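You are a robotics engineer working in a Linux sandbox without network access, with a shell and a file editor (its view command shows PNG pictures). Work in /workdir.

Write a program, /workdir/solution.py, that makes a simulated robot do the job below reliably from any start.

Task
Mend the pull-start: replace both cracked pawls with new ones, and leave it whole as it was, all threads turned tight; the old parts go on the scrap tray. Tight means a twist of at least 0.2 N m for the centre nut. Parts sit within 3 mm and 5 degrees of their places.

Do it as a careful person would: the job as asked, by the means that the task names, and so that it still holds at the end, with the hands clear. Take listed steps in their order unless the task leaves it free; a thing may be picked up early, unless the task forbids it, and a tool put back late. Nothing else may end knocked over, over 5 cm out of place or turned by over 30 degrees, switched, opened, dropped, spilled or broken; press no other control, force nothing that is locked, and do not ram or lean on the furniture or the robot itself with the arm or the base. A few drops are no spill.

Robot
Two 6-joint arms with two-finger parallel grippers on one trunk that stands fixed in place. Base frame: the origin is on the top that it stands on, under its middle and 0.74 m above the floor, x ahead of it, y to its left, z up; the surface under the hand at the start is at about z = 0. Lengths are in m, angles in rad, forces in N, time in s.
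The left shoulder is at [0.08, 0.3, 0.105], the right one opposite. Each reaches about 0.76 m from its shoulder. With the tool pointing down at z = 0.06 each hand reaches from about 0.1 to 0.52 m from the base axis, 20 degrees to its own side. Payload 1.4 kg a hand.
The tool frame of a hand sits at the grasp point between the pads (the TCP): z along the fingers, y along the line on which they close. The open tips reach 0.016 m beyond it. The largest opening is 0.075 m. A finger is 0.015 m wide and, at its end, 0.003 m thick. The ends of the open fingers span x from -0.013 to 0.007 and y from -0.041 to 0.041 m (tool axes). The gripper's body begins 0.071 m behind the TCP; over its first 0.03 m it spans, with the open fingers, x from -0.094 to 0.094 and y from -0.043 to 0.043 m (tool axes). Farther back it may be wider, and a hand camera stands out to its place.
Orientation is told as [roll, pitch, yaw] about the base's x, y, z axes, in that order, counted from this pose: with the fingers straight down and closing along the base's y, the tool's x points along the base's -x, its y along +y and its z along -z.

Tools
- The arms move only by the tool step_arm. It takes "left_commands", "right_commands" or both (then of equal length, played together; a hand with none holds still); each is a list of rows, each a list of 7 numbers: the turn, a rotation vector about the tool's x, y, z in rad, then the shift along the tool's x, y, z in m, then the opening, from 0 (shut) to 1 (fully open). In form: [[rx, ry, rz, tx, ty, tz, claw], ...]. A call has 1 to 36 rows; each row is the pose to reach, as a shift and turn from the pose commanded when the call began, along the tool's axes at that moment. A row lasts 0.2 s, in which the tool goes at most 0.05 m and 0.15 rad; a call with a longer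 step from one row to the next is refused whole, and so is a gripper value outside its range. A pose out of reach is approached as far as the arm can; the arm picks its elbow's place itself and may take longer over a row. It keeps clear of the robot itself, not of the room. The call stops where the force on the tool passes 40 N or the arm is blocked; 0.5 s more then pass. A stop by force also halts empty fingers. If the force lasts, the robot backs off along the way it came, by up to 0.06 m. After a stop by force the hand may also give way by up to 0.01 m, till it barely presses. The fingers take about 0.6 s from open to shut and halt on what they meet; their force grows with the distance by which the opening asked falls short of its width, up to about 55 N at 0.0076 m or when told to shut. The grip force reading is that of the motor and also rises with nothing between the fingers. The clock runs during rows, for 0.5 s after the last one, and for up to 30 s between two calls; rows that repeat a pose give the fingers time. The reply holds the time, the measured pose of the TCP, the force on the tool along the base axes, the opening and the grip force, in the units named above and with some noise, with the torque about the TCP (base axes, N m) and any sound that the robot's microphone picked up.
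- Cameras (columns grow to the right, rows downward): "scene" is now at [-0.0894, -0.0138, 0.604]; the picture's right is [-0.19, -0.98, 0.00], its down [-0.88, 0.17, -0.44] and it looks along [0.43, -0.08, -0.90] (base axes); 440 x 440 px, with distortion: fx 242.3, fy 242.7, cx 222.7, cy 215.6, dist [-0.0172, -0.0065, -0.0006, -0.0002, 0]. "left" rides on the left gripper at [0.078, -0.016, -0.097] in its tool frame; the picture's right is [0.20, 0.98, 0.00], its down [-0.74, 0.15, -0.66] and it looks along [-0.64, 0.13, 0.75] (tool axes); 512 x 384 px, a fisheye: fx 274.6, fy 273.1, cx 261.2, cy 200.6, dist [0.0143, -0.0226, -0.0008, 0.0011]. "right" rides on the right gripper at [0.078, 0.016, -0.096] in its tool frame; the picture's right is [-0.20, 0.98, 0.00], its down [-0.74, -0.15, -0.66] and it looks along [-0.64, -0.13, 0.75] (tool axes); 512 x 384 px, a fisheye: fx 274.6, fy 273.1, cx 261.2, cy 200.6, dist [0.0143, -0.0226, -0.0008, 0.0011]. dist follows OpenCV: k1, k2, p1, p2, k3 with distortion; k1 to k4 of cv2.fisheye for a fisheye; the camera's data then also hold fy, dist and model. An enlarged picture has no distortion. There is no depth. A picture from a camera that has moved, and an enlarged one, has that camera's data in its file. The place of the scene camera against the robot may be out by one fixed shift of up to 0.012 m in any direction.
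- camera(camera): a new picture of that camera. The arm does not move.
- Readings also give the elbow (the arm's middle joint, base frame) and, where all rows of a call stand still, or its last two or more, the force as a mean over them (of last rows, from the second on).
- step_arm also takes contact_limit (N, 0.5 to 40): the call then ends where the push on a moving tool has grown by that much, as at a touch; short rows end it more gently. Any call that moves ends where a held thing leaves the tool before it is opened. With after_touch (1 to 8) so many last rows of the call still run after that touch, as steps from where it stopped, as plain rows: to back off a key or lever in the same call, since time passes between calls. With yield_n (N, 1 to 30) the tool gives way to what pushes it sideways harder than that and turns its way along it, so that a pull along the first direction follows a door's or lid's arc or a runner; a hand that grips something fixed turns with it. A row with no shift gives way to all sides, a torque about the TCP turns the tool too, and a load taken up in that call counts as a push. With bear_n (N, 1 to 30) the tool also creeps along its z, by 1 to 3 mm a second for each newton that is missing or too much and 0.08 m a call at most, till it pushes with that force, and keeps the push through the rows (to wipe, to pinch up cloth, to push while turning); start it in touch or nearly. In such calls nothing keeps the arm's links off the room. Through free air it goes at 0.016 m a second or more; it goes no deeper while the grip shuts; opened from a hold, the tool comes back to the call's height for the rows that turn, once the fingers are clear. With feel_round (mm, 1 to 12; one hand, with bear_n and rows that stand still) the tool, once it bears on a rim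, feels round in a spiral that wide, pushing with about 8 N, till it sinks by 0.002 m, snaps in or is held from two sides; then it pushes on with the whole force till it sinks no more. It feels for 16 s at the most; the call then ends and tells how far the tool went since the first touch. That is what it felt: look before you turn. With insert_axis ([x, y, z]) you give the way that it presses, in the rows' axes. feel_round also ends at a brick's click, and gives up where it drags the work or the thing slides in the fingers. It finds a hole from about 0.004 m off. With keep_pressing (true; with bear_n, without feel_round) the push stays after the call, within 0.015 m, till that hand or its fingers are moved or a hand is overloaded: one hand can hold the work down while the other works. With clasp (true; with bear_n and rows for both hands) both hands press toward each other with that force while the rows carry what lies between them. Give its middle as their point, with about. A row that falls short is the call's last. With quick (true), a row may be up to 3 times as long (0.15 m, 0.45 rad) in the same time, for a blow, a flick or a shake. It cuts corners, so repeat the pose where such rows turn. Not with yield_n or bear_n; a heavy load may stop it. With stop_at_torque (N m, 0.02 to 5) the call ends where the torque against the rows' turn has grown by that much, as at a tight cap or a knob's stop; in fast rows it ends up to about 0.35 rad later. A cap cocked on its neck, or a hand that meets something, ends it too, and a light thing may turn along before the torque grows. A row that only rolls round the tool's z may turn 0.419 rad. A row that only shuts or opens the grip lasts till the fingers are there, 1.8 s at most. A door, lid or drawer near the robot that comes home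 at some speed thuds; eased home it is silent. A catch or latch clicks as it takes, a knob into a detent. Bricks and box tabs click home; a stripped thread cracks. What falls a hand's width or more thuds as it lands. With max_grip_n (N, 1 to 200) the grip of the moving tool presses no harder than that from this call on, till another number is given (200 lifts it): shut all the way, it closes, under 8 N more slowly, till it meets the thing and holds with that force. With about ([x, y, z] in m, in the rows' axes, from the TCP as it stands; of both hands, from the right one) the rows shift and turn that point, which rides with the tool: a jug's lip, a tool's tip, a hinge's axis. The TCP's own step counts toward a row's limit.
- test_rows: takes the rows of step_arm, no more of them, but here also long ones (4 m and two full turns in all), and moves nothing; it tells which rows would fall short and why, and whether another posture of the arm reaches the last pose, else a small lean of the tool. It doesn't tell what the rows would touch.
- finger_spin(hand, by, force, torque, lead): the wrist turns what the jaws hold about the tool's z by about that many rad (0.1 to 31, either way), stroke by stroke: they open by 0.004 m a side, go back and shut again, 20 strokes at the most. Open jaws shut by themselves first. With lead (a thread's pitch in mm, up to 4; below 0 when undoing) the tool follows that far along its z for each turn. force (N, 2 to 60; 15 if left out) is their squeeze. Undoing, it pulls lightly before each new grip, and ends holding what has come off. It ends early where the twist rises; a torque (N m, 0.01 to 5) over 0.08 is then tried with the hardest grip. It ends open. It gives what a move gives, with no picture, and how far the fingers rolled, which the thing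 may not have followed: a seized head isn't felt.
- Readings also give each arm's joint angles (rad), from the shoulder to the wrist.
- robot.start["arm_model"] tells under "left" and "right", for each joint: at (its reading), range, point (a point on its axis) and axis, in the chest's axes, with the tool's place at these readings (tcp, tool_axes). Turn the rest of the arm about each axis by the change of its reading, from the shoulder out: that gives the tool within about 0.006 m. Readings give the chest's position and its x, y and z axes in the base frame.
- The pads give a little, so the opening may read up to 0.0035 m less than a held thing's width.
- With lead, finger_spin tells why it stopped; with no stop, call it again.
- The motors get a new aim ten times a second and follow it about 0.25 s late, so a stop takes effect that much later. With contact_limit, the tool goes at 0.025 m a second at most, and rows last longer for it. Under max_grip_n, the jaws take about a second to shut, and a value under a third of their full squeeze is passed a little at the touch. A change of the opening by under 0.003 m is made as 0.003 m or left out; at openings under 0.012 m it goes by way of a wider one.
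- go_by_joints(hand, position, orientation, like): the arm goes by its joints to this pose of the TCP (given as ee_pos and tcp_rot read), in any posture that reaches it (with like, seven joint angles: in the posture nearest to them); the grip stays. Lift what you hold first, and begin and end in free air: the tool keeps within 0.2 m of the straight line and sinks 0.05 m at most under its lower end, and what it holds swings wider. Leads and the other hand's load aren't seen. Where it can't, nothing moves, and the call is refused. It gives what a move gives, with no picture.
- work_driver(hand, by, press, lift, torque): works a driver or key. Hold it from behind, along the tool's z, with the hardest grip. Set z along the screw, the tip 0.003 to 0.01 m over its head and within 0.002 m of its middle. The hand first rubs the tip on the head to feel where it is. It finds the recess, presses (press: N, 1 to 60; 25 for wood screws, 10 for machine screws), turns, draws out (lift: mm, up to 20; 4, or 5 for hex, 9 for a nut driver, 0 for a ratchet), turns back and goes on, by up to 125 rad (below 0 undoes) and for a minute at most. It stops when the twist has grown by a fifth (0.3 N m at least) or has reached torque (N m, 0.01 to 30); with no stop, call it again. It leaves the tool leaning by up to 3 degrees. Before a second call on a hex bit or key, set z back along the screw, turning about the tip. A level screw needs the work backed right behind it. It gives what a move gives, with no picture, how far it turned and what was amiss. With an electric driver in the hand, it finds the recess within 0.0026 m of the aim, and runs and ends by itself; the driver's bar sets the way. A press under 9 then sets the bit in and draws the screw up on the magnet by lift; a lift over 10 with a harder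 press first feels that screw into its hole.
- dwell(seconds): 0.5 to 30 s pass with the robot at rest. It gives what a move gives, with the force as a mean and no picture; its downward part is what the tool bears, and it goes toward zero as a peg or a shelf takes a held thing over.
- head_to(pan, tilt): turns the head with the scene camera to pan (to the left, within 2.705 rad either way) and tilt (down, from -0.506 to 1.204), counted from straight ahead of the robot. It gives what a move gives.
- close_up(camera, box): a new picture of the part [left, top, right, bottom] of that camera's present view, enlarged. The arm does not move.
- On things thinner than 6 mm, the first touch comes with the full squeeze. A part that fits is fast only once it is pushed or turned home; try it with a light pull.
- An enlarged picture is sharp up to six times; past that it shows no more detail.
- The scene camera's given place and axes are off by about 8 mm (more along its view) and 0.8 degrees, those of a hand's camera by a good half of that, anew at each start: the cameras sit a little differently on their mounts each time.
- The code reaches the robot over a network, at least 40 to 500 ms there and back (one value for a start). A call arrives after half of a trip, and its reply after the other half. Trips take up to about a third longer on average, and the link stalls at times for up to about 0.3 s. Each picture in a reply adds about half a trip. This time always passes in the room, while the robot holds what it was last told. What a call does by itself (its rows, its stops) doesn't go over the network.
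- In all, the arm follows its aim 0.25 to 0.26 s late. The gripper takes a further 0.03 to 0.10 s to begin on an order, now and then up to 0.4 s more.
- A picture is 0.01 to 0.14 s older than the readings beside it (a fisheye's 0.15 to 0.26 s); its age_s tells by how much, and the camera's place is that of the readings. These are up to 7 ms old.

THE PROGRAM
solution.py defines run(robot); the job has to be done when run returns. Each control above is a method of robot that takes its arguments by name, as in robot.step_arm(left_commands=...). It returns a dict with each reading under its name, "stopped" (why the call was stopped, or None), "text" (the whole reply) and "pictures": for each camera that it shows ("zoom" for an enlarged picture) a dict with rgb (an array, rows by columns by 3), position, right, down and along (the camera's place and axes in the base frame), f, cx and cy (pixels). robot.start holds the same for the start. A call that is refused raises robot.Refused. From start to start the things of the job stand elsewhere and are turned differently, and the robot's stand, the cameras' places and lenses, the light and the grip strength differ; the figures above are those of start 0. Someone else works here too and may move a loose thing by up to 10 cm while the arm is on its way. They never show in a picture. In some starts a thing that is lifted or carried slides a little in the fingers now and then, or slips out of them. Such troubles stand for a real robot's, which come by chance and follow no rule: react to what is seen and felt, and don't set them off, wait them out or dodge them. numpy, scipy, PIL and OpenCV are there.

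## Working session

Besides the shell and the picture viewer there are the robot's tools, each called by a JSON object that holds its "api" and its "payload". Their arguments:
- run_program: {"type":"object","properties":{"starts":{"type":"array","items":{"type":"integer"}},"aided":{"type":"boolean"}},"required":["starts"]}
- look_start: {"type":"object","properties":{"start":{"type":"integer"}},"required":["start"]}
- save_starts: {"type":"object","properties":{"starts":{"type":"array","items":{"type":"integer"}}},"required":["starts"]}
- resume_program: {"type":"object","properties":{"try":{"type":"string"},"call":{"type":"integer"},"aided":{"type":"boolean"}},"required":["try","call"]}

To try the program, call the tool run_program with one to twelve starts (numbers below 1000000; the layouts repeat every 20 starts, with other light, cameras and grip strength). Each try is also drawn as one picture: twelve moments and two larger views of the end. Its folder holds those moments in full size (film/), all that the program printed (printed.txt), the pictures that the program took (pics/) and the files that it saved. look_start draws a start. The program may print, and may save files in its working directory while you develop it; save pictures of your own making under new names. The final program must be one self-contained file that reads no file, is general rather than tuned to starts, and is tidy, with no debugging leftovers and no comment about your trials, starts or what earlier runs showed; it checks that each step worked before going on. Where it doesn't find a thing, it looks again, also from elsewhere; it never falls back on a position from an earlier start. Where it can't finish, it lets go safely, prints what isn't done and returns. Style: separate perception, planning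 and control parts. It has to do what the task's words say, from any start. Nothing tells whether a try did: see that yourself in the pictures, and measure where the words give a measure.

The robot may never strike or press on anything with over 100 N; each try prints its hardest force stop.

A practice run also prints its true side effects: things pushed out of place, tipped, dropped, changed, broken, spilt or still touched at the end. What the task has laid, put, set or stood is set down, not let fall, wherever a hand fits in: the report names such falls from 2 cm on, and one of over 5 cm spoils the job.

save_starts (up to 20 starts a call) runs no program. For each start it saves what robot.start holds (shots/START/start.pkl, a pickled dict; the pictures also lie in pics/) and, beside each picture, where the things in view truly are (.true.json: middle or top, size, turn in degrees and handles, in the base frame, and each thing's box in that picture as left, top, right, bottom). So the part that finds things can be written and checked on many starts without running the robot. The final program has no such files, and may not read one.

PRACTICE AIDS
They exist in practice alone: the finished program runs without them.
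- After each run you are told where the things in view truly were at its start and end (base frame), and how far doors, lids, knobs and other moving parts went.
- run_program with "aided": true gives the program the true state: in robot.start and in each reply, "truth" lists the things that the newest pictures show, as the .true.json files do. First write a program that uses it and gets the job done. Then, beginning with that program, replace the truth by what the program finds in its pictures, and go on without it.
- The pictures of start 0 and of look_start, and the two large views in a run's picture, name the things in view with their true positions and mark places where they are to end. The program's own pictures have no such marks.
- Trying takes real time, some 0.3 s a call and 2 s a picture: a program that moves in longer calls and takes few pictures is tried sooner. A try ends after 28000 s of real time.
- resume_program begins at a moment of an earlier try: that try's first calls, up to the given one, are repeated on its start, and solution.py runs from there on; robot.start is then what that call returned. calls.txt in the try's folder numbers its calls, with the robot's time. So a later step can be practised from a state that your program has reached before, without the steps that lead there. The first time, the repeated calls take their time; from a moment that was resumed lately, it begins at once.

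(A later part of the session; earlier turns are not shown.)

```bash
cd /workdir && cat src/40_arm.py
```

```text
# ---------------------------------------------------------------------------------------------
# Control: the arms
# ---------------------------------------------------------------------------------------------

JOINTS = [0, 1, 3, 4, 5, 6]        # the third of the seven readings belongs to no joint


class Linkage:
    """An arm's geometry, as the robot's own readings have it."""

    def __init__(self, start, side):
        model, chest = start["arm_model"][side], np.array(start["chest position"])
        self.rest = np.array(model["at"])[JOINTS]
        self.limits = np.array(model["range"])[JOINTS]
        self.points = np.array(model["point"])[JOINTS] + chest
        self.axes = unit(np.array(model["axis"])[JOINTS])
        self.tool = pose_of(square_up(np.array(model["tool_axes"]).T), np.array(model["tcp"]) + chest)

    def chain(self, joints):
        """The tool's pose, and a point on each joint's axis with that axis."""
        pose, points, axes = np.eye(4), np.empty((6, 3)), np.empty((6, 3))
        for n, (point, axis, angle) in enumerate(zip(self.points, self.axes, joints - self.rest)):
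            points[n], axes[n] = carry(pose, point), pose[:3, :3] @ axis
            step = turn(axis * angle)
            step[:3, 3] = point - step[:3, :3] @ point
            pose = pose @ step
        return pose @ self.tool, points, axes

    def pose(self, joints):
        return self.chain(joints)[0]

    def jacobian(self, joints):
        pose, points, axes = self.chain(joints)
        return np.vstack([axes.T, np.cross(axes, pose[:3, 3] - points).T])

    def weight_torques(self, joints):
        """Roughly what the arm's own weight asks of each joint, in N m."""
        pose, points, axes = self.chain(joints)
        middles = np.vstack([(points[1:4] + points[2:5]) / 2, points[5], carry(pose, (-0.03, 0, -0.1))])
        weights = np.outer([1.4, 1.0, 0.45, 0.4, 0.8], -9.81 * UP)
        return np.array([np.cross(middles[max(n - 1, 0):] - points[n], weights[max(n - 1, 0):]).sum(0)
                         @ axes[n] for n in range(6)])

    def solve(self, goal, joints, pose=None):
        """The joint angles near these that bring the tool to the goal, or None."""
        for _ in range(25):
            now = (pose or self.pose)(joints)
            miss = np.r_[to_twist(goal @ inverse(now))[:3], goal[:3, 3] - now[:3, 3]]
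            if np.abs(miss).max() < 1e-5:
                return joints
            jacobian = self.jacobian(joints)
            step = np.linalg.solve(jacobian.T @ jacobian + 1e-6 * np.eye(6), jacobian.T @ miss)
            joints = joints + step / max(1.0, np.abs(step).max() / 0.5)
        return None

    def refine(self, joints, told):
        """The joint angles that agree best with their own coarse readings and the tool's."""
        now, weights = self.pose(joints), 1 / spread(0.06, 0.08)
        miss = np.r_[to_twist(told @ inverse(now))[:3], told[:3, 3] - now[:3, 3]]
        system = np.vstack([weights[:, None] * self.jacobian(joints), np.eye(6) / (0.07 * DEG)])
        return joints + np.linalg.lstsq(system, np.r_[weights * miss, np.zeros(6)], rcond=None)[0]

    def margin(self, joints):
        return min((joints - self.limits[:, 0]).min(), (self.limits[:, 1] - joints).min())


class Calibration:
    """A Kalman filter for where the tool truly is, given the joints' readings.

    Its state: the joints' zero errors, their give under weight, the pose of the arm's foot, the
    pose of the hand on the wrist, and a small drift that only holds near the last sighting.
    """
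    DRIFT = spread([0.12, 0.12, 0.25], 0.4)

    def __init__(self, linkage):
        self.linkage = linkage
        self.state = np.r_[np.zeros(6), np.array([0, 0.1, 0.15, 1.1, 0.8, 0]) * DEG, np.zeros(18)]
        self.cover = np.diag(np.r_[np.full(6, 1.8 * DEG), np.array([0.01, 0.1, 0.15, 0.4, 0.5, 0.01]) * DEG,
                                   spread([0.4, 0.4, 1.0], [10, 10, 3]), spread(0.4, 1.0), self.DRIFT] ** 2)

    def pose(self, joints, state=None):
        zero, give, foot, hand, drift = np.split(self.state if state is None else state, 5)
        bent = joints + zero + give * self.linkage.weight_torques(joints)
        return from_twist(foot) @ self.linkage.pose(bent) @ from_twist(hand + drift)

    def _slopes(self, joints):
        back = inverse(self.pose(joints))
        return np.stack([to_twist(back @ self.pose(joints, self.state + nudge))
                         for nudge in np.eye(30) * 1e-6], -1) / 1e-6

    def doubt(self, joints):
        """The covariance of the tool's pose, in its own axes."""
        slopes = self._slopes(joints)
        return slopes @ self.cover @ slopes.T

    def moved(self, joint_travel):
        keep = 0.9 * np.exp(-joint_travel / 0.3)
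        self.state[24:] *= keep
        self.cover[24:] *= keep
        self.cover[:, 24:] *= keep
        self.cover[24:, 24:] += (1 - keep ** 2) * np.diag(self.DRIFT ** 2)

    def sighted(self, joints, tool, cover):
        """Takes in a measured pose of the tool, with its covariance in the tool's axes."""
        slopes = self._slopes(joints)
        miss = to_twist(inverse(self.pose(joints)) @ tool)
        gain = self.cover @ slopes.T @ np.linalg.inv(slopes @ self.cover @ slopes.T + cover)
        self.state += gain @ miss
        self.cover = (np.eye(30) - gain @ slopes) @ self.cover


def twist_map(pose):
    """Turns a twist in the axes of a frame at this pose into the same motion in the outer axes."""
    rotation = pose[:3, :3]
    return np.block([[rotation, np.zeros((3, 3))], [np.cross(pose[:3, 3], rotation.T).T, rotation]])


class Arm:
    """One arm: moves its tool to true poses, leading each joint by as much as its friction holds."""
    ROWS, ROW_SHIFT, ROW_TURN = 36, 30 * MM, 0.12

    def __init__(self, robot, side):
        self.robot, self.side = robot, side
        self.linkage = Linkage(robot.start, side)
        self.calibration = Calibration(self.linkage)
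        self.joints = self.linkage.rest
        self.read(robot.start)
        self.aim = self.joints
        self.claw = 1.0
        self.lead = np.outer([-1, 1], [0.006, 0.007, 0.007, 0.007, 0.005, 0.008])
        self.told_mount = inverse(self.told) @ View(robot.start["pictures"][side]).told_pose
        self.mount = self.told_mount

    def read(self, reply):
        self.reply = reply
        self.told = (shift(*reply[self.side + "_ee_pos"])
                     @ pose_of(Rotation.from_euler("xyz", reply[self.side + "_tcp_rot"]).as_matrix())
                     @ POINTING_DOWN)
        joints = self.linkage.refine(np.array(reply[self.side + "_joint angles"])[JOINTS], self.told)
        self.calibration.moved(np.abs(joints - self.joints).max())
        self.joints = joints
        self.opening = reply[self.side + "_grip_width"]
        self.force = np.array(reply[self.side + "_ft_force"])
        self.moment = np.array(reply[self.side + "_moment"])
        return reply

    @property
    def pose(self):
        return self.calibration.pose(self.joints)

    @property
    def neutral(self):
        return self.lead.mean(0)

    @property
    def foot(self):
        return shift(*self.linkage.points[0, :2])

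    def bearing(self, pose):
        """The direction in which a pose lies from the arm's foot."""
        return np.arctan2(pose[1, 3] - self.foot[1, 3], pose[0, 3] - self.foot[0, 3])

    def roll(self, tool):
        """How far a downward tool is turned away from its bearing."""
        return wrap(yaw_of(tool @ POINTING_DOWN) - self.bearing(tool))

    def solve(self, goal, near=None):
        """Joint angles for a true pose; the wrist is first turned the way that stays in its range."""
        if near is None:
            near = self.linkage.rest + np.r_[self.bearing(goal) * self.linkage.axes[0, 2], 0, 0, 0, 0,
                                             self.roll(goal) * self.linkage.axes[5, 2]]
        return self.linkage.solve(goal, near, self.calibration.pose)

    def margin(self, goal):
        """How far the joints stay from their limits at this pose."""
        hopeful = apart(goal, self.foot) < 0.6 and abs(self.roll(goal)) < 135 * DEG
        joints = self.solve(goal) if hopeful else None
        return -1.0 if joints is None else self.linkage.margin(joints)

    def within_limits(self, joints):
        return np.clip(joints, *(self.linkage.limits + [0.003, -0.003]).T)

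    def play(self, aims, claws=None, **options):
        """Sends joint aims, a row each."""
        claws = [self.claw] * len(aims) if claws is None else claws
        for first in range(0, len(aims), self.ROWS):
            back = inverse(self.linkage.pose(self.aim))
            part = [self.within_limits(aim) for aim in aims[first:first + self.ROWS]]
            rows = [[float(value) for value in np.r_[to_twist(back @ self.linkage.pose(aim)), claw]]
                    for aim, claw in zip(part, claws[first:])]
            before = self.joints  # DEV
            wall = time.time()  # DEV
            self.read(self.robot.step_arm(**{self.side + "_commands": rows}, **options))
            self.aim, self.claw = part[-1], rows[-1][6]
            record("play", wall=time.time() - wall, now=wall, side=self.side, before=before, aims=np.array(part), q=self.joints, F=self.force, M=self.moment, w=self.opening, lead=self.lead.copy(), t=self.reply["time_s"], stopped=self.reply["stopped"], text=self.reply["text"], pose=self.pose)  # DEV
            if self.reply["stopped"]:
                self.aim = self.joints
                return False
        return True

    def route(self, goal, pace=1.0, since=None):
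        """Joint angles, a row apart, along the straight way to the goal."""
        since = self.joints if since is None else since
        start, end = self.calibration.pose(since), self.solve(goal)
        if end is None or self.linkage.margin(end) < -0.2:
            raise Trouble(f"the {self.side} arm cannot reach a place")
        length = np.linalg.norm(goal[:3, 3] - start[:3, 3])
        rows = int(max(length / self.ROW_SHIFT / pace, 1))
        while True:
            route = [since]
            for share in np.arange(1, rows + 1) / rows:
                near = since + share * (end - since)
                pose = self.calibration.pose(near)
                pose[:3, 3] = start[:3, 3] + share * (goal[:3, 3] - start[:3, 3])
                joints = self.solve(pose, near)
                route.append(near if joints is None else joints)
            excess = self.longest_step(route)
            if excess <= 1 or rows > 3 * self.ROWS:
                return route[1:]
            rows = int(rows * excess) + 1

    def longest_step(self, route):
        """The longest step along a route, as a share of what a row may take."""
        poses = [self.linkage.pose(self.within_limits(joints)) for joints in route]
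        steps = np.array([to_twist(inverse(a) @ b) for a, b in zip(poses, poses[1:])])
        return max(np.linalg.norm(steps[:, :3], axis=1).max() / self.ROW_TURN,
                   np.linalg.norm(steps[:, 3:], axis=1).max() / (1.3 * self.ROW_SHIFT))

    def led(self, route):
        """The aims that take the joints along a route in spite of their friction, and their last ways."""
        way, aims = np.zeros(6), []
        for step, joints in zip(np.diff([self.joints] + route, axis=0), route):
            way = np.where(np.abs(step) > 0.0004, np.sign(step), way)
            aims.append(joints + self.neutral + way * (self.lead[1] - self.neutral))
        return aims, way

    def follow(self, route, opening=None, free=True):
        """Runs through the joint angles and comes to rest on the last, with the motors slack."""
        aims, way = self.led(route)
        aims += [aims[-1]] * 2 + [route[-1] + self.neutral]
        done = self.play(aims, None if opening is None else [opening / FULL_OPENING] * len(aims))
        short = self.within_limits(route[-1]) - self.joints
        if done and free and np.abs(short).max() > 0.04:
            self.aim = self.joints + self.neutral
        elif done and free:
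            self.lead += 0.6 * np.clip(short, -0.006, 0.006) * np.array([way < 0, way > 0])
        return done

    def move(self, goal, opening=None, pace=1.0):
        """Moves straight through free air."""
        return self.follow(self.route(goal, pace), opening)

    def home_in(self, goal, within):
        """Corrects the pose till the tool point is that near the goal."""
        for _ in range(5):
            miss = to_twist(inverse(self.pose) @ goal)
            askew = np.linalg.norm(miss[:3]) > 0.8 * DEG
            if np.linalg.norm(miss[3:]) < within and not askew:
                break
            if askew or np.linalg.norm(miss[3:]) > 5 * MM:
                route = self.route(goal)
            else:
                step = np.linalg.solve(self.linkage.jacobian(self.joints)[3:, :3], goal[:3, 3] - self.pose[:3, 3])
                route = [self.joints + np.r_[step, 0, 0, 0]]
            if not self.follow(route):
                break
        note("   home", _, dm(to_twist(inverse(self.pose) @ goal)))  # DEV

    def lower(self, goal, pace=0.15):
        """Goes down to a pose where it may meet something; returns by how much it stays above it."""
        self.follow(self.route(goal, pace), free=False)
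        return self.pose[2, 3] - goal[2, 3]

    def set_opening(self, opening, **options):
        self.play([self.aim] * 2, [opening / FULL_OPENING] * 2, **options)
```

```bash
cd /workdir && cat src/50_eyes.py src/60_planner.py
```

```text
# ---------------------------------------------------------------------------------------------
# Perception: looking with the head and with the hands
# ---------------------------------------------------------------------------------------------

SURE = 0.7                         # the share of an outline that has to agree with the picture


def blobs(mask, least):
    """The pixels (column, row) of each connected patch, the largest first."""
    labels, count = ndimage.label(mask)
    sizes = np.bincount(labels.ravel(), minlength=count + 1)
    order = [n for n in np.argsort(-sizes) if n and sizes[n] >= least]
    return [np.argwhere(labels == n)[:, ::-1] for n in order[:12]]


def is_green(view):
    r, g, b = np.moveaxis(view.rgb, -1, 0)
    return (g - b > 0.3 * g) & (g - r > 0.12 * g) & (g > 25)


def recognise(view, bench, kind, guess, hidden=None):
    """The best fit of a thing that lies about as guessed: level, or else leaning on something."""
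    outline = kind.outline
    far = view.pixels_per_mm(guess) < 2.5
    best = outline.match(view, guess, spread([1, 1, 10], [5, 5, 1 if far else 3]), hidden=hidden)
    depth, outward = bench.inside_board(guess[:3, 3])
    ways = [outward] if abs(depth) < outline.radius and kind is not TRAY else []
    if best.support < SURE and kind is not TRAY:
        ways += [np.array([np.cos(angle), np.sin(angle), 0]) for angle in TURN[::30]]
    for way in ways:
        leaning = shift(*guess[:3, 3]) @ turn(np.cross(UP, way) * 20 * DEG) @ pose_of(guess[:3, :3])
        fit = outline.match(view, leaning, spread(10, 5), hidden=hidden, first_reach=2.5)
        if fit.support > best.support + 0.1:
            best = fit
    return best


class Camera:
    """Takes whole and enlarged pictures."""

    def __init__(self, robot, name):
        self.robot, self.name = robot, name
        self.whole = View(robot.start["pictures"][name])

    def take(self):
        self.whole = View(self.robot.camera(camera=self.name)["pictures"][self.name])
        return self.whole

    def enlarge(self, point, radius):
        """A close-up round a point of the last whole picture."""
        size = self.whole.size
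        half = np.clip(radius / MM * self.whole.pixels_per_mm(shift(*point)), size[0] / 12, size[1] / 2 - 1)
        middle = np.clip(self.whole.pixels(np.array(point)), half, size - half)
        box = [int(value) for value in np.r_[middle - half, middle + half]]
        view = View(self.robot.close_up(camera=self.name, box=box)["pictures"]["zoom"])
        view.pose = self.whole.pose @ inverse(self.whole.told_pose) @ view.told_pose
        record("view", name=self.name, view=pack(view))  # DEV
        return view


class Head(Camera):
    """The scene camera, whose pose is put right by the rim."""

    def __init__(self, robot):
        super().__init__(robot, "scene")
        self.error = np.eye(4)

    def take(self):
        view = super().take()
        view.pose = view.told_pose @ self.error
        return view

    def find_housing(self):
        """The pose of the housing, level and with its foot on the table's plane."""
        view = self.take()
        patches = blobs(ndimage.binary_closing(is_green(view), iterations=2), 60)
        for patch in patches[:4]:
            points = view.on_level(patch, Rim.height)[:, :2]
            low, high = points.min(0), points.max(0)
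            if not 0.11 < (high - low).max() < 0.24:
                continue
            close = self.enlarge(np.r_[(low + high) / 2, Rim.height], 0.115)
            fit = self._fit_rim(close, (low + high) / 2)
            if fit.support > 0.6:
                housing = flat(*fit.pose[:2, 3], 0, yaw_of(fit.pose))
                self.error = inverse(close.told_pose) @ housing @ inverse(fit.pose) @ close.pose
                view.pose = view.told_pose @ self.error
                return housing
        return None

    def look_round(self, attempt):
        """Turns the head a little, to see from elsewhere."""
        pan, tilt = (-0.3, 1.1) if attempt % 2 else (0.15, 1.0)
        self.robot.head_to(pan=pan, tilt=tilt)

    def find(self, bench, kind, near, known):
        """Yields the poses of things of a kind, other than the known ones, starting near a pose."""
        self.take()
        tiles = [bench.board @ shift(x, y, BOARD_TOP) for x in (-0.13, 0.09) for y in (-0.26, 0, 0.26)]
        for tile in sorted(tiles, key=lambda tile: apart(tile, near)):
            view = self.whole if kind is TRAY else self.enlarge(tile[:3, 3], 0.16)
            for guess in kind.outline.search(view, tile, 0.14):
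                if any(apart(guess, pose) < 0.015 for pose in known):
                    continue
                close = self.enlarge(guess[:3, 3], 0.11) if kind is TRAY else view
                fit = recognise(close, bench, kind, self._grounded(bench, kind, view, guess))
                note("head", kind.name, dm(to_twist(fit.pose)), round(fit.support, 2))  # DEV
                if fit.support > SURE and not any(apart(fit.pose, pose) < 0.012 for pose in known):
                    known = known + [fit.pose]
                    yield fit.pose

    @staticmethod
    def _grounded(bench, kind, view, guess):
        """The guess, slid along the line of sight onto what it can lie on."""
        pixel = view.pixels(kind.outline.middle, guess)
        for height in (REEL_TOP, BOARD_TOP, 0.0):
            point = view.on_level(pixel, height + kind.outline.middle[2]) - kind.outline.middle
            if bench.floor(point)[0] > height - 3 * MM:
                break
        return flat(*point, yaw_of(guess))

    @staticmethod
    def _fit_rim(view, middle):
        points = view.on_level(np.argwhere(is_green(view))[:, ::-1], Rim.height)[:, :2]
        for width in (0.03, 0.015, 0.008, 0.005):
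            offsets = points - middle
            miss = np.linalg.norm(offsets, axis=1) - (Rim.inner + Rim.outer) / 2
            near = np.abs(miss) < width
            if near.sum() < 50:
                return Fit(np.eye(4), None, 0.0, 0)
            middle = middle + np.linalg.lstsq(unit(offsets[near]), miss[near], rcond=None)[0]
        lugs = ((points - middle) @ [1, 1j])[(miss > 0.008) & (miss < 0.025)]
        third = np.angle(np.sum(unit(lugs[:, None]) ** 3)) / 3
        fits = [RIM.fit(view, flat(*middle, 0, third + k * 120 * DEG), spread(1.5, 12), (8, 5, 3, 2))
                for k in range(3)]
        # Of the three lugs, the first is the one with the green rope guide beyond it.
        guide = [sample(view.shade("green"), view.pixels([[[0.096, 0, 0.028]]], fit.pose)).item() for fit in fits]
        return fits[int(np.argmax(guide))]


class Hand(Camera):
    """An arm's camera.  Each whole picture that shows the rim corrects the arm's calibration."""

    def __init__(self, arm, bench):
        super().__init__(arm.robot, arm.side)
        self.arm, self.bench, self.housing = arm, bench, bench.housing
        self.calibrated = False

    def hidden(self):
        return behind_fingers(self.whole.pose @ inverse(self.arm.mount), self.arm.opening, self.whole.pose[:3, 3])

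    def find_fingers(self, view, reach):
        """Measures where the camera sits on the hand; false if the fingers are not made out."""
        view.pose, fingers = self.arm.mount, Fingers(self.arm.opening)
        start, _ = fingers.slide(view, np.eye(4), reach)
        fit = fingers.fit(view, start, spread(0.3, 5), (6, 4, 3, 2), np.eye(4))
        note("fingers", self.name, dm(to_twist(fit.pose)), round(fit.support, 2))  # DEV
        if fit.support > 0.75:
            self.arm.mount = inverse(fit.pose) @ self.arm.mount
        return fit.support > 0.75

    def look(self):
        """A whole picture; true if the rim in it has put the arm's pose right."""
        arm, view = self.arm, self.take()
        view.pose = arm.pose @ arm.mount
        seen = self._sight_rim(view)
        view.pose = arm.pose @ arm.mount
        record("view", name=self.name, view=pack(view), joints=arm.joints, opening=arm.opening, mount=arm.mount, seen=seen)  # DEV
        return seen

    def locate(self, thing):
        """Sees just where a thing lies that should be near the fingers."""
        if not self.look() and thing.carrier is self.housing:
            raise Lost(self.housing)
        kind, hidden = thing.kind, self.hidden()
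        view = self.enlarge(carry(thing.pose, kind.outline.middle), kind.outline.radius + 18 * MM)
        for guess in kind.outline.search(view, thing.pose, 18 * MM, hidden)[:3]:
            fit = recognise(view, self.bench, kind, guess, hidden)
            note("locate", kind.name, dm(to_twist(inverse(thing.pose) @ fit.pose)), round(fit.support, 2))  # DEV
            record("fit", what="locate", name=kind.name, guess=thing.pose, pose=fit.pose, support=fit.support, housing=self.housing.pose)  # DEV
            if fit.support > SURE:
                thing.settle(fit.pose, None if kind is TRAY else self.bench.floor(fit.pose[:3, 3])[1])
                return
        raise Lost(thing)

    def measure_held(self, part):
        """Sees, after a look, how the part sits between the pads; false if it is not made out."""
        outline, hidden = part.kind.outline, self.hidden()
        view = self.enlarge(carry(part.pose, outline.middle), outline.radius + 10 * MM)
        square = turn(UP * (0 if outline.period else yaw_of(inverse(part.local) @ POINTING_DOWN)))
        expected = part.pose @ square
        fits = []
        for pitch, drop in ((0, 0), (0, 3), (12, 0), (-12, 0), (12, 4), (-12, 4), (25, 2), (-25, 2)):
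            start = expected @ shift(z=-drop * MM) @ turn([0, pitch * DEG, 0])
            fits.append(outline.match(view, start, spread([0.7, 6, 0.7], [2, 0.5, 2]), None, hidden, 2.5))
            if fits[-1].support > 0.85:
                break
        fit = max(fits, key=lambda fit: fit.support)
        note("held", part.kind.name, len(fits), dm(to_twist(inverse(expected) @ fit.pose)), round(fit.support, 2))  # DEV
        record("fit", what="held", name=part.kind.name, guess=expected, pose=fit.pose, support=fit.support, housing=self.housing.pose)  # DEV
        if fit.support > SURE:
            part.settle(fit.pose @ inverse(square), self.arm)
        return fit.support > SURE

    def _sight_rim(self, view):
        arm, housing = self.arm, self.housing.pose
        tool = arm.pose
        if self.housing.touched and self.calibrated and apart(tool, housing) > 0.1:
            return False
        to_housing = twist_map(inverse(housing) @ tool)
        doubt = np.sqrt(np.diag(to_housing @ arm.calibration.doubt(arm.joints) @ to_housing.T))
        if self.housing.touched:
            doubt = np.hypot(doubt, spread([0, 0, 4], [3, 3, 0]))
        unsure = 3 * doubt[3:].max() / MM * view.pixels_per_mm(housing)
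        start = housing
        if unsure > 4:
            start, _ = RIM.slide(view, housing, min(unsure, 45), self.hidden())
        reaches = (9, 6, 4, 2.5, 1.5) if unsure > 8 else (5, 3, 1.5)
        fit = RIM.fit(view, start, 2 * doubt + spread(0.2, 1), reaches, housing, self.hidden(), noise=0.5)
        note("rim", self.name, round(unsure, 1), fit.count, round(fit.support, 2), dm(to_twist(inverse(tool) @ housing @ inverse(fit.pose) @ tool)))  # DEV
        if fit.count < 50 or fit.support < 0.6:
            return False
        if self.housing.touched:
            axis = carry(fit.pose, (0, 0, Rim.height))
            housing = self.housing.pose = flat(*axis[:2], 0, yaw_of(fit.pose))
            self.housing.touched = False
        to_tool = np.linalg.inv(to_housing)
        cover = to_tool @ np.linalg.inv(fit.information + np.diag(spread(20, 100) ** -2.0)) @ to_tool.T
        arm.calibration.sighted(arm.joints, housing @ inverse(fit.pose) @ tool,
                                cover + np.diag(spread(0.05, 0.05) ** 2))
        record("sighting", side=self.name, joints=arm.joints, tool=housing @ inverse(fit.pose) @ tool, cover=cover)  # DEV
        return True


# ---------------------------------------------------------------------------------------------
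# Planning: where parts may go, and which hand takes them there in which grip
# ---------------------------------------------------------------------------------------------

HOVER = 27 * MM                    # how high over its grip a hand looks at a part
PLAY = 11 * MM                     # by how much the fingers open wider than a part


class Seat:
    """A part's place on the housing, which it reaches down a pin or the stud."""

    def __init__(self, bench, local, post_top):
        self.carrier, self.local, self.post_top = bench.housing, local, post_top

    @property
    def pose(self):
        return self.carrier.pose @ self.local

    def poses(self, part):
        return [self.pose]

    def holds(self, part):
        miss = inverse(self.pose) @ part.pose
        askew = abs(yaw_of(miss)) if part.kind.outline.period else 0
        return (apart(miss, np.eye(4)) < 2 * MM and abs(miss[2, 3]) < 3 * MM
                and askew < 3 * DEG and tilt_of(miss) < 4 * DEG)


class TrayFloor:
    """The two halves of the scrap tray."""

    def __init__(self, bench):
        self.bench, self.carrier = bench, bench.tray

    def poses(self, part):
        tray = levelled(self.carrier.pose, np.zeros(3))
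        others = [thing.pose for thing in self.bench.things if thing.carrier is self.carrier and thing is not part]
        spots = [tray @ shift(x, 0, TRAY_FLOOR) for x in (-24 * MM, 24 * MM)]
        free = [spot for spot in spots if all(apart(spot, other) > 0.03 for other in others)]
        return [spot @ turn(UP * yaw) for spot in free or spots for yaw in TURN[::15]]

    def holds(self, part):
        return part.carrier is self.carrier


class Clearing:
    """Free spots on the board, those near a favourite point first."""

    def __init__(self, bench, favourite):
        self.bench, self.favourite, self.carrier = bench, shift(*favourite), None

    def spots(self, part):
        bench, room = self.bench, part.kind.outline.radius + 0.02
        terrain = bench.terrain(room, without=part)
        grid = np.stack(np.meshgrid(np.arange(-0.1, 0.19, 0.015), np.arange(-0.33, 0.34, 0.015), BOARD_TOP), -1)
        points = carry(bench.board, grid.reshape(-1, 3))
        points = points[terrain.under(points) < BOARD_TOP + MM]
        spots = []
        for point in sorted(points, key=lambda point: apart(shift(*point), self.favourite)):
            if bench.inside_board(point)[0] > room - 0.01 and all(apart(shift(*point), spot) > 0.04 for spot in spots):
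                spots.append(shift(*point))
                yield spots[-1]

    def poses(self, part):
        return [spot @ turn(UP * yaw) for spot in islice(self.spots(part), 1) for yaw in TURN[::20]]

    def holds(self, part):
        return part.carrier is None


Leg = namedtuple("Leg", "ease hand grip stop final")


class Planner:
    """Rates grips by how far the joints stay from their limits, and joins them into legs."""
    AMPLE, FAIR, LEAST = 0.3, 0.13, 0.0

    def __init__(self, bench, hands):
        self.bench, self.hands = bench, hands
        self.middle = Clearing(bench, (bench.board[0, 3] - 0.05, 0, 0))

    @staticmethod
    def grips(kind):
        """The tool's poses in a part's axes, each with what speaks against it."""
        yaws = (0, np.pi) if kind.outline.period else TURN[::15]
        return [(raised(flat(*kind.grip, yaw), 6.5 * MM * abs(np.sin(lean))) @ POINTING_DOWN
                 @ turn([0, lean, 0]) @ shift(z=-TIP), 0.35 * abs(lean))
                for lean in np.array([0, 10, -10, 20, -20]) * DEG for yaw in yaws]

    def ease(self, hand, tool, kind, terrain):
        """The joints' margin at a grip, or -1 where the hand has no room."""
        if terrain.clearance(carry(tool, hand_points(kind.width + PLAY))) < 0:
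            return -1.0
        margin = hand.arm.margin(raised(tool, HOVER))
        return min(margin, self.AMPLE) - 0.02 * abs(hand.arm.roll(tool))

    def _rate(self, part, poses, terrain, seated=False):
        """The ease of each pose of the part, hand and grip.  A pawl is seated with its hole in view."""
        kind = part.kind
        return np.array([[[-1.0 if seated and kind.outline.period and grip[0, 0] > 0
                           else self.ease(hand, pose @ grip, kind, terrain) - drawback
                           for grip, drawback in self.grips(kind)] for hand in self.hands] for pose in poses])

    def lying(self, part):
        """The pose by which a part is gripped: level, and over the board's edge if it leans on that."""
        pose = levelled(part.pose, part.kind.grip)
        if tilt_of(part.pose) > 8 * DEG:
            pose[2, 3] = max(pose[2, 3], BOARD_TOP + 2 * MM - part.kind.grip[2])
        return pose

    def leg(self, part, destination, at_work):
        """How to take a part to its destination, or else to a spot from which it can get there."""
        terrain, seated = self.bench.terrain(2 * MM, without=part), isinstance(destination, Seat)
        goals = destination.poses(part)
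        here = self._rate(part, [self.lying(part)], terrain)[0]
        here[[hand is not at_work for hand in self.hands]] -= 0.02
        there = self._rate(part, goals, terrain, seated)
        best = self._best(part, np.minimum(here, there), goals, True)
        if seated and tilt_of(part.pose) > 8 * DEG:
            best = best._replace(ease=min(best.ease, self.LEAST))
        for spot in islice(self.middle.spots(part), 4):
            if best.ease > self.FAIR:
                break
            stops = [spot @ turn(UP * yaw) for yaw in TURN[::10]]
            between = self._rate(part, stops, terrain)
            onward = np.minimum(between, there.max(0)).max((1, 2))
            relay = self._best(part, np.minimum(np.minimum(here, between), onward[:, None, None]), stops, False)
            if relay.ease > best.ease + 0.03:
                best = relay
        if best.ease < self.LEAST:
            raise Trouble(f"no hand has room and reach for the {part.kind.name}")
        return best

    def _best(self, part, eases, stops, final):
        if not len(stops):
            return Leg(-1.0, None, None, None, final)
        stop, hand, grip = np.unravel_index(np.argmax(eases), eases.shape)
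        return Leg(eases.max(), self.hands[hand], self.grips(part.kind)[grip][0], stops[stop], final)

    def release_pose(self, hand, part, poses):
        """Of these poses of a held part, the one that the hand reaches best as it holds it, or None."""
        terrain = self.bench.terrain(2 * MM, without=part)
        eases = [self.ease(hand, pose @ inverse(part.local), part.kind, terrain) for pose in poses]
        return poses[int(np.argmax(eases))] if max(eases, default=-1) > -0.05 else None

    def way(self, arm, goal, part=None, opening=None):
        """Joint angles to the goal that pass over whatever is in between, and no higher than need be."""
        terrain = self.bench.terrain(8 * MM, without=part)
        points = hand_points(arm.opening if opening is None else max(arm.opening, opening))
        if part is not None:
            points = np.vstack([points, carry(part.local, part.underside())])
        poses = [arm.calibration.pose(joints) for joints in [arm.joints] + arm.route(goal, 0.8)]
        if apart(poses[0], goal) < 6 * MM and len(poses) < 4:
            return arm.route(goal)
        needs = []
        for start, end in zip(poses, poses[1:]):
            between = [blend(start, end, share) for share in (0, 0.33, 0.67, 1)]
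            needs.append(max(pose[2, 3] - terrain.clearance(carry(pose, points)) for pose in between) + 6 * MM)
        needs = np.minimum(ndimage.maximum_filter1d(needs + needs[-1:], 3, mode="nearest"), 0.2)
        route = [arm.joints]
        for number, (pose, need) in enumerate(zip(poses, needs)):
            lift = max(need - pose[2, 3], 0) if need < 0.2 else 0
            if number or lift:
                route += arm.route(raised(pose, lift), 1.0 if number else 0.4, route[-1])
            if lift and number in (0, len(poses) - 1):
                route.append(route[-1])
        return route[1:] + arm.route(goal, 0.5, route[-1])
```

```bash
cd /workdir && cat src/70_handler.py src/80_nut.py
```

```text
# ---------------------------------------------------------------------------------------------
# Control: taking parts, setting them down and seating them
# ---------------------------------------------------------------------------------------------

class Handler:
    """Brings parts to their destinations with either hand, and finds them again when they are lost."""
    GRIP_FORCE = 30

    def __init__(self, head, arms, bench):
        self.head, self.bench = head, bench
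        self.hands = [Hand(arm, bench) for arm in arms]
        self.planner = Planner(bench, self.hands)
        self.at_work = None

    # -- Getting about

    def load(self, hand):
        return next((thing for thing in self.bench.things if thing.carrier is hand.arm), None)

    def travel(self, hand, goal, opening=None):
        part = self.load(hand)
        done = hand.arm.follow(self.planner.way(hand.arm, goal, part, opening), opening)
        self.check_hold(hand)
        if not done:
            raise Hindered(f"the {hand.name} arm was stopped on its way")

    def check_hold(self, hand):
        part = self.load(hand)
        if part is not None and hand.arm.opening < part.kind.width - 4.5 * MM:
            print(f"The {part.kind.name} slipped out of the {hand.name} hand.")
            point = part.pose[:3, 3]
            height, carrier = self.bench.floor(point)
            part.settle(flat(*point[:2], height, yaw_of(part.pose)), carrier)
            self.bench.housing.touched |= carrier is self.bench.housing
            hand.arm.follow(hand.arm.route(raised(hand.arm.pose, 0.015)), part.kind.width + PLAY)
            raise Hindered("a part slipped out")

    def park(self):
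        """Takes the hand that is at work back to its own side."""
        if self.at_work is not None:
            self.travel(self.at_work, parking_pose(self.at_work.arm))
            self.at_work = None

    def use(self, hand):
        """Gives the bench over to this hand."""
        if self.at_work is not hand:
            self.park()
            self.at_work = hand
        if not hand.calibrated:
            self.calibrate(hand)

    def calibrate(self, hand):
        """Looks at the fingers, and at the rim from several sides."""
        arm, housing = hand.arm, self.bench.housing
        side = np.sign(arm.foot[1, 3])
        for attempt in range(3):
            x, y = housing.pose[:2, 3]
            spot = shift(x - 0.02 - 0.02 * attempt, y + side * 0.18, 0.125)
            self.travel(hand, spot @ turn(UP * -side * (55 - 15 * attempt) * DEG) @ POINTING_DOWN, 0.045)
            self.survey_housing()
            housing.touched = False
            found = hand.find_fingers(hand.take(), 22)
            if found and hand.find_fingers(hand.enlarge((0, 0, 4 * MM), 0.04), 12) and hand.look():
                break
        else:
            raise Trouble(f"the {hand.name} hand does not make out its fingers and the housing")
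        distance, bearing = apart(arm.foot, housing.pose), arm.bearing(housing.pose)
        spot = arm.foot @ turn(UP * bearing) @ shift(min(distance, 0.36), 0, 0.113)
        for roll in np.array([1, 0, -1]) * (90 if distance < 0.38 else 55) * DEG:
            self.travel(hand, spot @ turn(UP * roll) @ POINTING_DOWN)
            hand.look()
        hand.calibrated = True

    # -- Finding things

    def survey_housing(self):
        """Checks with the head whether the housing has been moved."""
        housing, pose = self.bench.housing, self.head.find_housing()
        if pose is not None and (apart(pose, housing.pose) > 6 * MM or abs(yaw_of(inverse(pose) @ housing.pose)) > 0.06):
            housing.pose, housing.touched = pose, True
        return pose is not None

    def find_again(self, thing):
        """Clears the head's view and searches the bench, from other angles if need be."""
        part = self.at_work and self.load(self.at_work)
        if part is not None:
            self.set_aside(self.at_work, part)
        self.park()
        for attempt in range(3):
            if attempt:
                self.head.look_round(attempt)
            if not self.survey_housing():
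                continue
            if thing is self.bench.housing:
                thing.touched = True
                return
            known = [other.pose for other in self.bench.things if other is not thing and other.kind is thing.kind]
            for pose in self.head.find(self.bench, thing.kind, thing.pose, known):
                thing.settle(pose, None if thing.kind is TRAY else self.bench.floor(pose[:3, 3])[1])
                return
        raise Trouble(f"the {'housing' if thing is self.bench.housing else thing.kind.name} is not to be found")

    def persist(self, action, tries):
        """Repeats an action till it tells that it is done, getting over what goes wrong on the way."""
        lost, reason = None, "it did not succeed"
        for _ in range(tries):
            try:
                if lost is not None:
                    self.find_again(lost)
                    lost = None
                if action():
                    return
            except Lost as trouble:
                lost, reason = trouble.thing, trouble
                note("LOST", getattr(lost, "kind", [0])[0])  # DEV
            except Hindered as trouble:
                reason = trouble
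                note("HINDERED", trouble)  # DEV
        raise Trouble(f"after several tries, {reason}")

    # -- Moving parts

    def bring(self, part, destination):
        """Moves a part, leg by leg, till it is seen to lie at its destination."""
        def one_leg():
            if isinstance(part.carrier, Arm):
                self.deliver(self.at_work, part, destination)
            elif not destination.holds(part):
                leg = self.planner.leg(part, destination, self.at_work)
                note("leg", part.kind.name, leg.hand.name, round(leg.ease, 2), leg.final, dm(to_twist(leg.grip @ POINTING_DOWN))[:3], dm(to_twist(leg.stop))[2:])  # DEV
                if self.take(leg.hand, part, leg.grip):
                    self.deliver(leg.hand, part, destination, None if leg.final else leg.stop)
            return not isinstance(part.carrier, Arm) and destination.holds(part)
        self.persist(one_leg, 10)

    def take(self, hand, part, grip):
        """Picks a part up; false if it lies otherwise than was planned for, or is missed."""
        arm, kind = hand.arm, part.kind
        self.use(hand)
        planned = self.planner.lying(part)
        self.travel(hand, raised(planned @ grip, HOVER), kind.width + PLAY)
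        hand.locate(part)
        pose = self.planner.lying(part)
        if apart(pose, planned) > 8 * MM or abs(yaw_of(inverse(planned) @ pose)) > 8 * DEG:
            return False
        goal = pose @ grip
        route = arm.route(raised(goal, 0.6 * HOVER), 0.5)
        arm.follow(route + arm.route(goal, 0.3, route[-1]))
        arm.home_in(goal, 1.2 * MM)
        arm.set_opening(0, max_grip_n=self.GRIP_FORCE)
        on_housing = part.carrier is self.bench.housing
        self.bench.housing.touched |= on_housing
        note("grip", kind.name, round(arm.opening / MM, 1), dm(to_twist(inverse(arm.pose) @ goal)))  # DEV
        if not -3.5 * MM < arm.opening - kind.width < 1.5 * MM:
            self.let_go(hand, kind)
            return False
        self.hold(hand, part)
        if on_housing:
            top = STUD_TOP if apart(part.pose, self.bench.housing.pose) < 0.01 else PIN_TOP
            arm.follow(arm.route(raised(arm.pose, max(top + 7 * MM - part.pose[2, 3], 5 * MM)), 0.15), free=False)
            self.check_hold(hand)
            hand.look()
        return True

    @staticmethod
    def hold(hand, part):
        """Notes that the pads have squared the part up between them."""
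        local = inverse(hand.arm.pose) @ part.pose
        tipped = np.arcsin(local[1, 2])
        local = turn([tipped * np.sign(local[2, 2]), 0, 0]) @ local
        if part.kind.outline.period:
            local = local @ turn(UP * -np.arctan(local[1, 0] / local[1, 1]))
        local[:3, 3] = carry(inverse(hand.arm.pose), part.pose[:3, 3]) * [1, 0, 1]
        part.local, part.carrier = local, hand.arm

    def let_go(self, hand, kind):
        arm = hand.arm
        arm.set_opening(kind.width + PLAY)
        arm.move(raised(arm.pose, HOVER), pace=0.4)

    def release(self, hand, part, pose, carrier):
        """Lets go of a part that rests at about this pose, and looks at how it lies."""
        part.settle(pose, carrier)
        self.let_go(hand, part.kind)
        hand.locate(part)

    def deliver(self, hand, part, destination, relay=None):
        """Sets a held part down at the relay pose or its destination, or failing that nearby."""
        if relay is None and isinstance(destination, Seat):
            done = self.seat(hand, part, destination)
        elif relay is None:
            done = self.set_down(hand, part, lambda: destination.poses(part), destination.carrier)
        else:
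            done = self.set_down(hand, part, lambda: [relay])
        if not done:
            self.set_aside(hand, part)

    def set_aside(self, hand, part):
        """Sets a held part down on a free spot nearby, level if the hand can reach that."""
        for spot in islice(Clearing(self.bench, part.pose[:3, 3]).spots(part), 8):
            as_held = pose_of(part.pose[:3, :3], spot[:3, 3])
            as_held = raised(as_held, BOARD_TOP - carry(as_held, part.underside())[:, 2].min())
            for poses in ([spot @ turn(UP * yaw) for yaw in TURN[::10]], [as_held]):
                if self.set_down(hand, part, lambda: poses):
                    return
        raise Trouble(f"there is no place to set the {part.kind.name} down")

    def set_down(self, hand, part, poses, tray=None):
        """Lowers a held part onto one of the poses and lets go; false if none is reached or free."""
        arm = hand.arm
        goal = self.planner.release_pose(hand, part, poses())
        if goal is not None and tray is not None:
            self.travel(hand, raised(goal @ inverse(part.local), HOVER + 5 * MM))
            hand.locate(tray)
            goal = self.planner.release_pose(hand, part, poses())
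        if goal is None:
            return False
        tool = goal @ inverse(part.local)
        self.travel(hand, raised(tool, 7 * MM))
        rest = arm.lower(raised(tool, -1.5 * MM))
        note("down", part.kind.name, round(rest / MM, 1), arm.force)  # DEV
        self.check_hold(hand)
        if rest > 8 * MM:
            arm.move(raised(tool, HOVER))
            return False
        self.release(hand, part, flat(*part.pose[:2, 3], goal[2, 3], yaw_of(part.pose)), tray)
        return True

    def seat(self, hand, part, seat):
        """Threads a held part onto its pin or the stud; false if it has to be gripped anew."""
        arm = hand.arm
        for offset in np.array([(0, 0), (1, 0), (-1, 0), (0, 1), (0, -1)]) * 1.3 * MM:
            if not self.line_up(hand, part, seat):
                return False
            heading = yaw_of(arm.pose @ POINTING_DOWN)
            tool = shift(*carry(turn(UP * heading), (*offset, 0))) @ seat.pose @ inverse(part.local)
            entry = seat.post_top - seat.pose[2, 3]
            arm.home_in(raised(tool, entry + 3 * MM), 0.4 * MM)
            self.bench.housing.touched = True
            rest = arm.lower(raised(tool, entry - 6 * MM), 0.08)
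            note("enter", part.kind.name, round(rest / MM, 1), dm(to_twist(inverse(arm.pose) @ tool)), arm.force)  # DEV
            if rest < 2.5 * MM + max(6 * MM - entry, 0) and entry > 6 * MM:
                rest = arm.lower(raised(tool, -1.5 * MM))
                note("seated", part.kind.name, round(rest / MM, 1), dm(to_twist(inverse(arm.pose) @ tool)), arm.force)  # DEV
            self.check_hold(hand)
            if rest < max(4 * MM, 7.5 * MM - entry) and arm.pose[2, 3] - tool[2, 3] < 3 * MM:
                self.release(hand, part, seat.pose, seat.carrier)
                return True
            arm.move(raised(tool, entry + 6 * MM), pace=0.2)
        return False

    def line_up(self, hand, part, seat):
        """Holds the part over its seat and measures both; false if the part sits badly in the fingers."""
        for _ in range(3):
            if self.planner.release_pose(hand, part, [seat.pose]) is None:
                return False
            above = raised(seat.pose, seat.post_top + 7 * MM - seat.pose[2, 3])
            self.travel(hand, above @ inverse(part.local))
            if not hand.look():
                raise Lost(self.bench.housing)
            if not hand.measure_held(part):
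                return False
            miss = inverse(seat.pose) @ part.pose
            if apart(miss, np.eye(4)) < 4 * MM and tilt_of(miss) < 3 * DEG:
                return True
        return False


def parking_pose(arm):
    return arm.foot @ shift(0.25, 0, 0.21) @ POINTING_DOWN @ turn([0, -30 * DEG, 0])


# ---------------------------------------------------------------------------------------------
# Control: turning the centre nut
# ---------------------------------------------------------------------------------------------

class NutTurner:
    """Turns the nut on its stud in strokes of the wrist, following the thread and the housing."""
    SWING = 115 * DEG              # the wrist's roll to either side
    FAST, SLOW = 0.38, 0.1         # rad a row
    SHUT, OPEN = NUT.width - 5 * MM, NUT.width + 15 * MM
    TIGHT = 0.4                    # N m

    def __init__(self, handler):
        self.handler, self.bench = handler, handler.bench
        self.nut, self.housing = self.bench.nut, self.bench.housing
        self.hand = None

    def tool(self, roll, height):
        """The tool's pose on the nut, when the nut's foot is at this height."""
        housing = self.housing.pose
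        return flat(*housing[:2, 3], height + NUT.grip[2] + TIP, self.hand.arm.bearing(housing) + roll) @ POINTING_DOWN

    def sweep(self, start, end, height, rise, step):
        """Aims for a roll about the stud that begins and ends gently."""
        arm, rows = self.hand.arm, int(abs(end - start) / step) + 2
        shares = np.r_[(np.arange(rows - 1) + 0.5) / (rows - 1), 1]
        route = [arm.solve(self.tool(start + share * (end - start), height + share * rise)) for share in shares]
        if any(joints is None for joints in route):
            raise Trouble("the nut is out of reach")
        return arm.led(route)[0]

    def ready(self, roll):
        """Brings the open fingers round the nut at this roll; returns the height of the nut's foot."""
        handler, nut = self.handler, self.nut
        self.hand = min(handler.hands, key=lambda hand: apart(hand.arm.foot, self.housing.pose))
        handler.use(self.hand)
        arm = self.hand.arm
        if apart(arm.pose, self.housing.pose) > 8 * MM or arm.pose[2, 3] > self.tool(0, nut.pose[2, 3])[2, 3] + 8 * MM:
            handler.travel(self.hand, raised(self.tool(roll, nut.pose[2, 3]), 0.02), self.OPEN)
            self.measure()
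            arm.move(self.tool(roll, nut.pose[2, 3]), pace=0.3)
        else:
            aims = [arm.joints + arm.neutral] * 2 + self.sweep(arm.roll(arm.pose), roll, nut.pose[2, 3], 0, self.FAST)
            arm.play(aims + aims[-1:], [self.OPEN / FULL_OPENING] * (len(aims) + 1), quick=True)
        self.measure()
        arm.home_in(self.tool(roll, nut.pose[2, 3]), 1.5 * MM)
        return nut.pose[2, 3]

    def measure(self):
        """Sees where the housing has crept to, and how high the nut is on the stud."""
        if not self.hand.look():
            raise Lost(self.housing)
        view = self.hand.enlarge(carry(self.nut.pose, NUT.outline.middle), 0.025)
        fit = NUT.outline.match(view, self.nut.pose, spread(0.3, [0.3, 0.3, 3]), hidden=self.hand.hidden(), first_reach=2.5)
        note("   nut at", dm(to_twist(inverse(self.housing.pose) @ fit.pose))[[0, 1, 3, 4, 5]], round(fit.support, 2), "housing", dm(to_twist(inverse(self.bench.board) @ self.housing.pose))[2:5])  # DEV
        record("fit", what="nut", name="nut", guess=self.nut.pose, pose=fit.pose, support=fit.support, housing=self.housing.pose)  # DEV
        if fit.support < 0.5:
            raise Lost(self.nut)
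        self.nut.local = shift(z=fit.pose[2, 3])

    def stroke(self, way, step, press=0.0, **options):
        """One stroke, counterclockwise if way is 1; false if it was stopped.  The fingers stay shut."""
        height = self.ready(-way * self.SWING)
        arm, rise = self.hand.arm, way * PITCH * self.SWING / np.pi
        arm.set_opening(self.SHUT, max_grip_n=200)
        if arm.opening < NUT.width - 3.5 * MM:
            raise Lost(self.nut)
        aims = self.sweep(-way * self.SWING, way * self.SWING, height - press, rise, step)
        self.housing.touched = True
        done = arm.play(aims + aims[-1:], quick=True, **options)
        self.nut.local = shift(z=height + rise * done)
        note("stroke", way, step, done, "roll", round(arm.roll(arm.pose) / DEG), "F", arm.force, "M", arm.moment, round(arm.opening / MM, 1), arm.reply["stopped"])  # DEV
        return done

    def comes_off(self):
        """Pulls lightly at the gripped nut and tells whether it follows."""
        arm = self.hand.arm
        arm.play([arm.joints + arm.neutral])
        before = arm.pose
        arm.play(arm.led([arm.solve(raised(before, 4 * MM))])[0] * 2)
        note("   pull", round((arm.pose[2, 3] - before[2, 3]) / MM, 1), arm.force)  # DEV
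        return arm.pose[2, 3] - before[2, 3] > 1.5 * MM

    def undo(self):
        """One stroke outward; true when the nut has come off and is in the hand."""
        if self.nut.carrier is not self.housing or apart(self.nut.pose, self.housing.pose) > 5 * MM:
            return True
        self.stroke(1, self.FAST)
        if self.nut.pose[2, 3] < THREAD_START[2, 3] - 2 * PITCH or not self.comes_off():
            return False
        arm = self.hand.arm
        self.nut.settle(levelled(arm.pose @ shift(z=TIP) @ POINTING_DOWN, np.zeros(3)) @ shift(*-NUT.grip), arm)
        arm.set_opening(0, max_grip_n=Handler.GRIP_FORCE)
        arm.follow(arm.route(raised(arm.pose, STUD_TOP + 7 * MM - self.nut.pose[2, 3]), 0.15), free=False)
        self.handler.check_hold(self.hand)
        self.hand.look()
        return True

    def do_up(self):
        """One stroke inward; true when the nut has met its seat and has been tightened."""
        left = self.nut.pose[2, 3] - NUT_SEAT[2, 3]
        starting = left > THREAD_START[2, 3] - NUT_SEAT[2, 3] - PITCH
        if left > 2.5 * MM:
            done = self.stroke(-1, self.FAST * (0.5 if starting else 1), 3 * MM * starting, stop_at_torque=0.25)
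        else:
            done = self.stroke(-1, self.SLOW, stop_at_torque=0.12)
        return not done and left < 3 * MM and self.tighten()

    def tighten(self):
        """Twists on in small steps, bearing down so that the housing stays put, till the twist is enough."""
        arm = self.hand.arm
        if arm.roll(arm.pose) < 25 * DEG - self.SWING:
            return False
        start = arm.solve(raised(arm.pose, -8 * MM), arm.joints) + arm.neutral
        start[5] = arm.joints[5]
        for lead in np.arange(0.04, 0.35, 0.025):
            arm.play([start - np.eye(6)[5] * lead * arm.linkage.axes[5, 2]] * 3)
            note("   tighten", round(lead, 3), "lag", round((arm.aim - arm.joints)[5], 3), "F", arm.force, "M", arm.moment, arm.reply["stopped"])  # DEV
            if abs(arm.moment[2]) > self.TIGHT:
                break
        twist = abs(arm.moment[2])
        arm.play([arm.joints + arm.neutral] * 2)
        return twist > self.TIGHT
```

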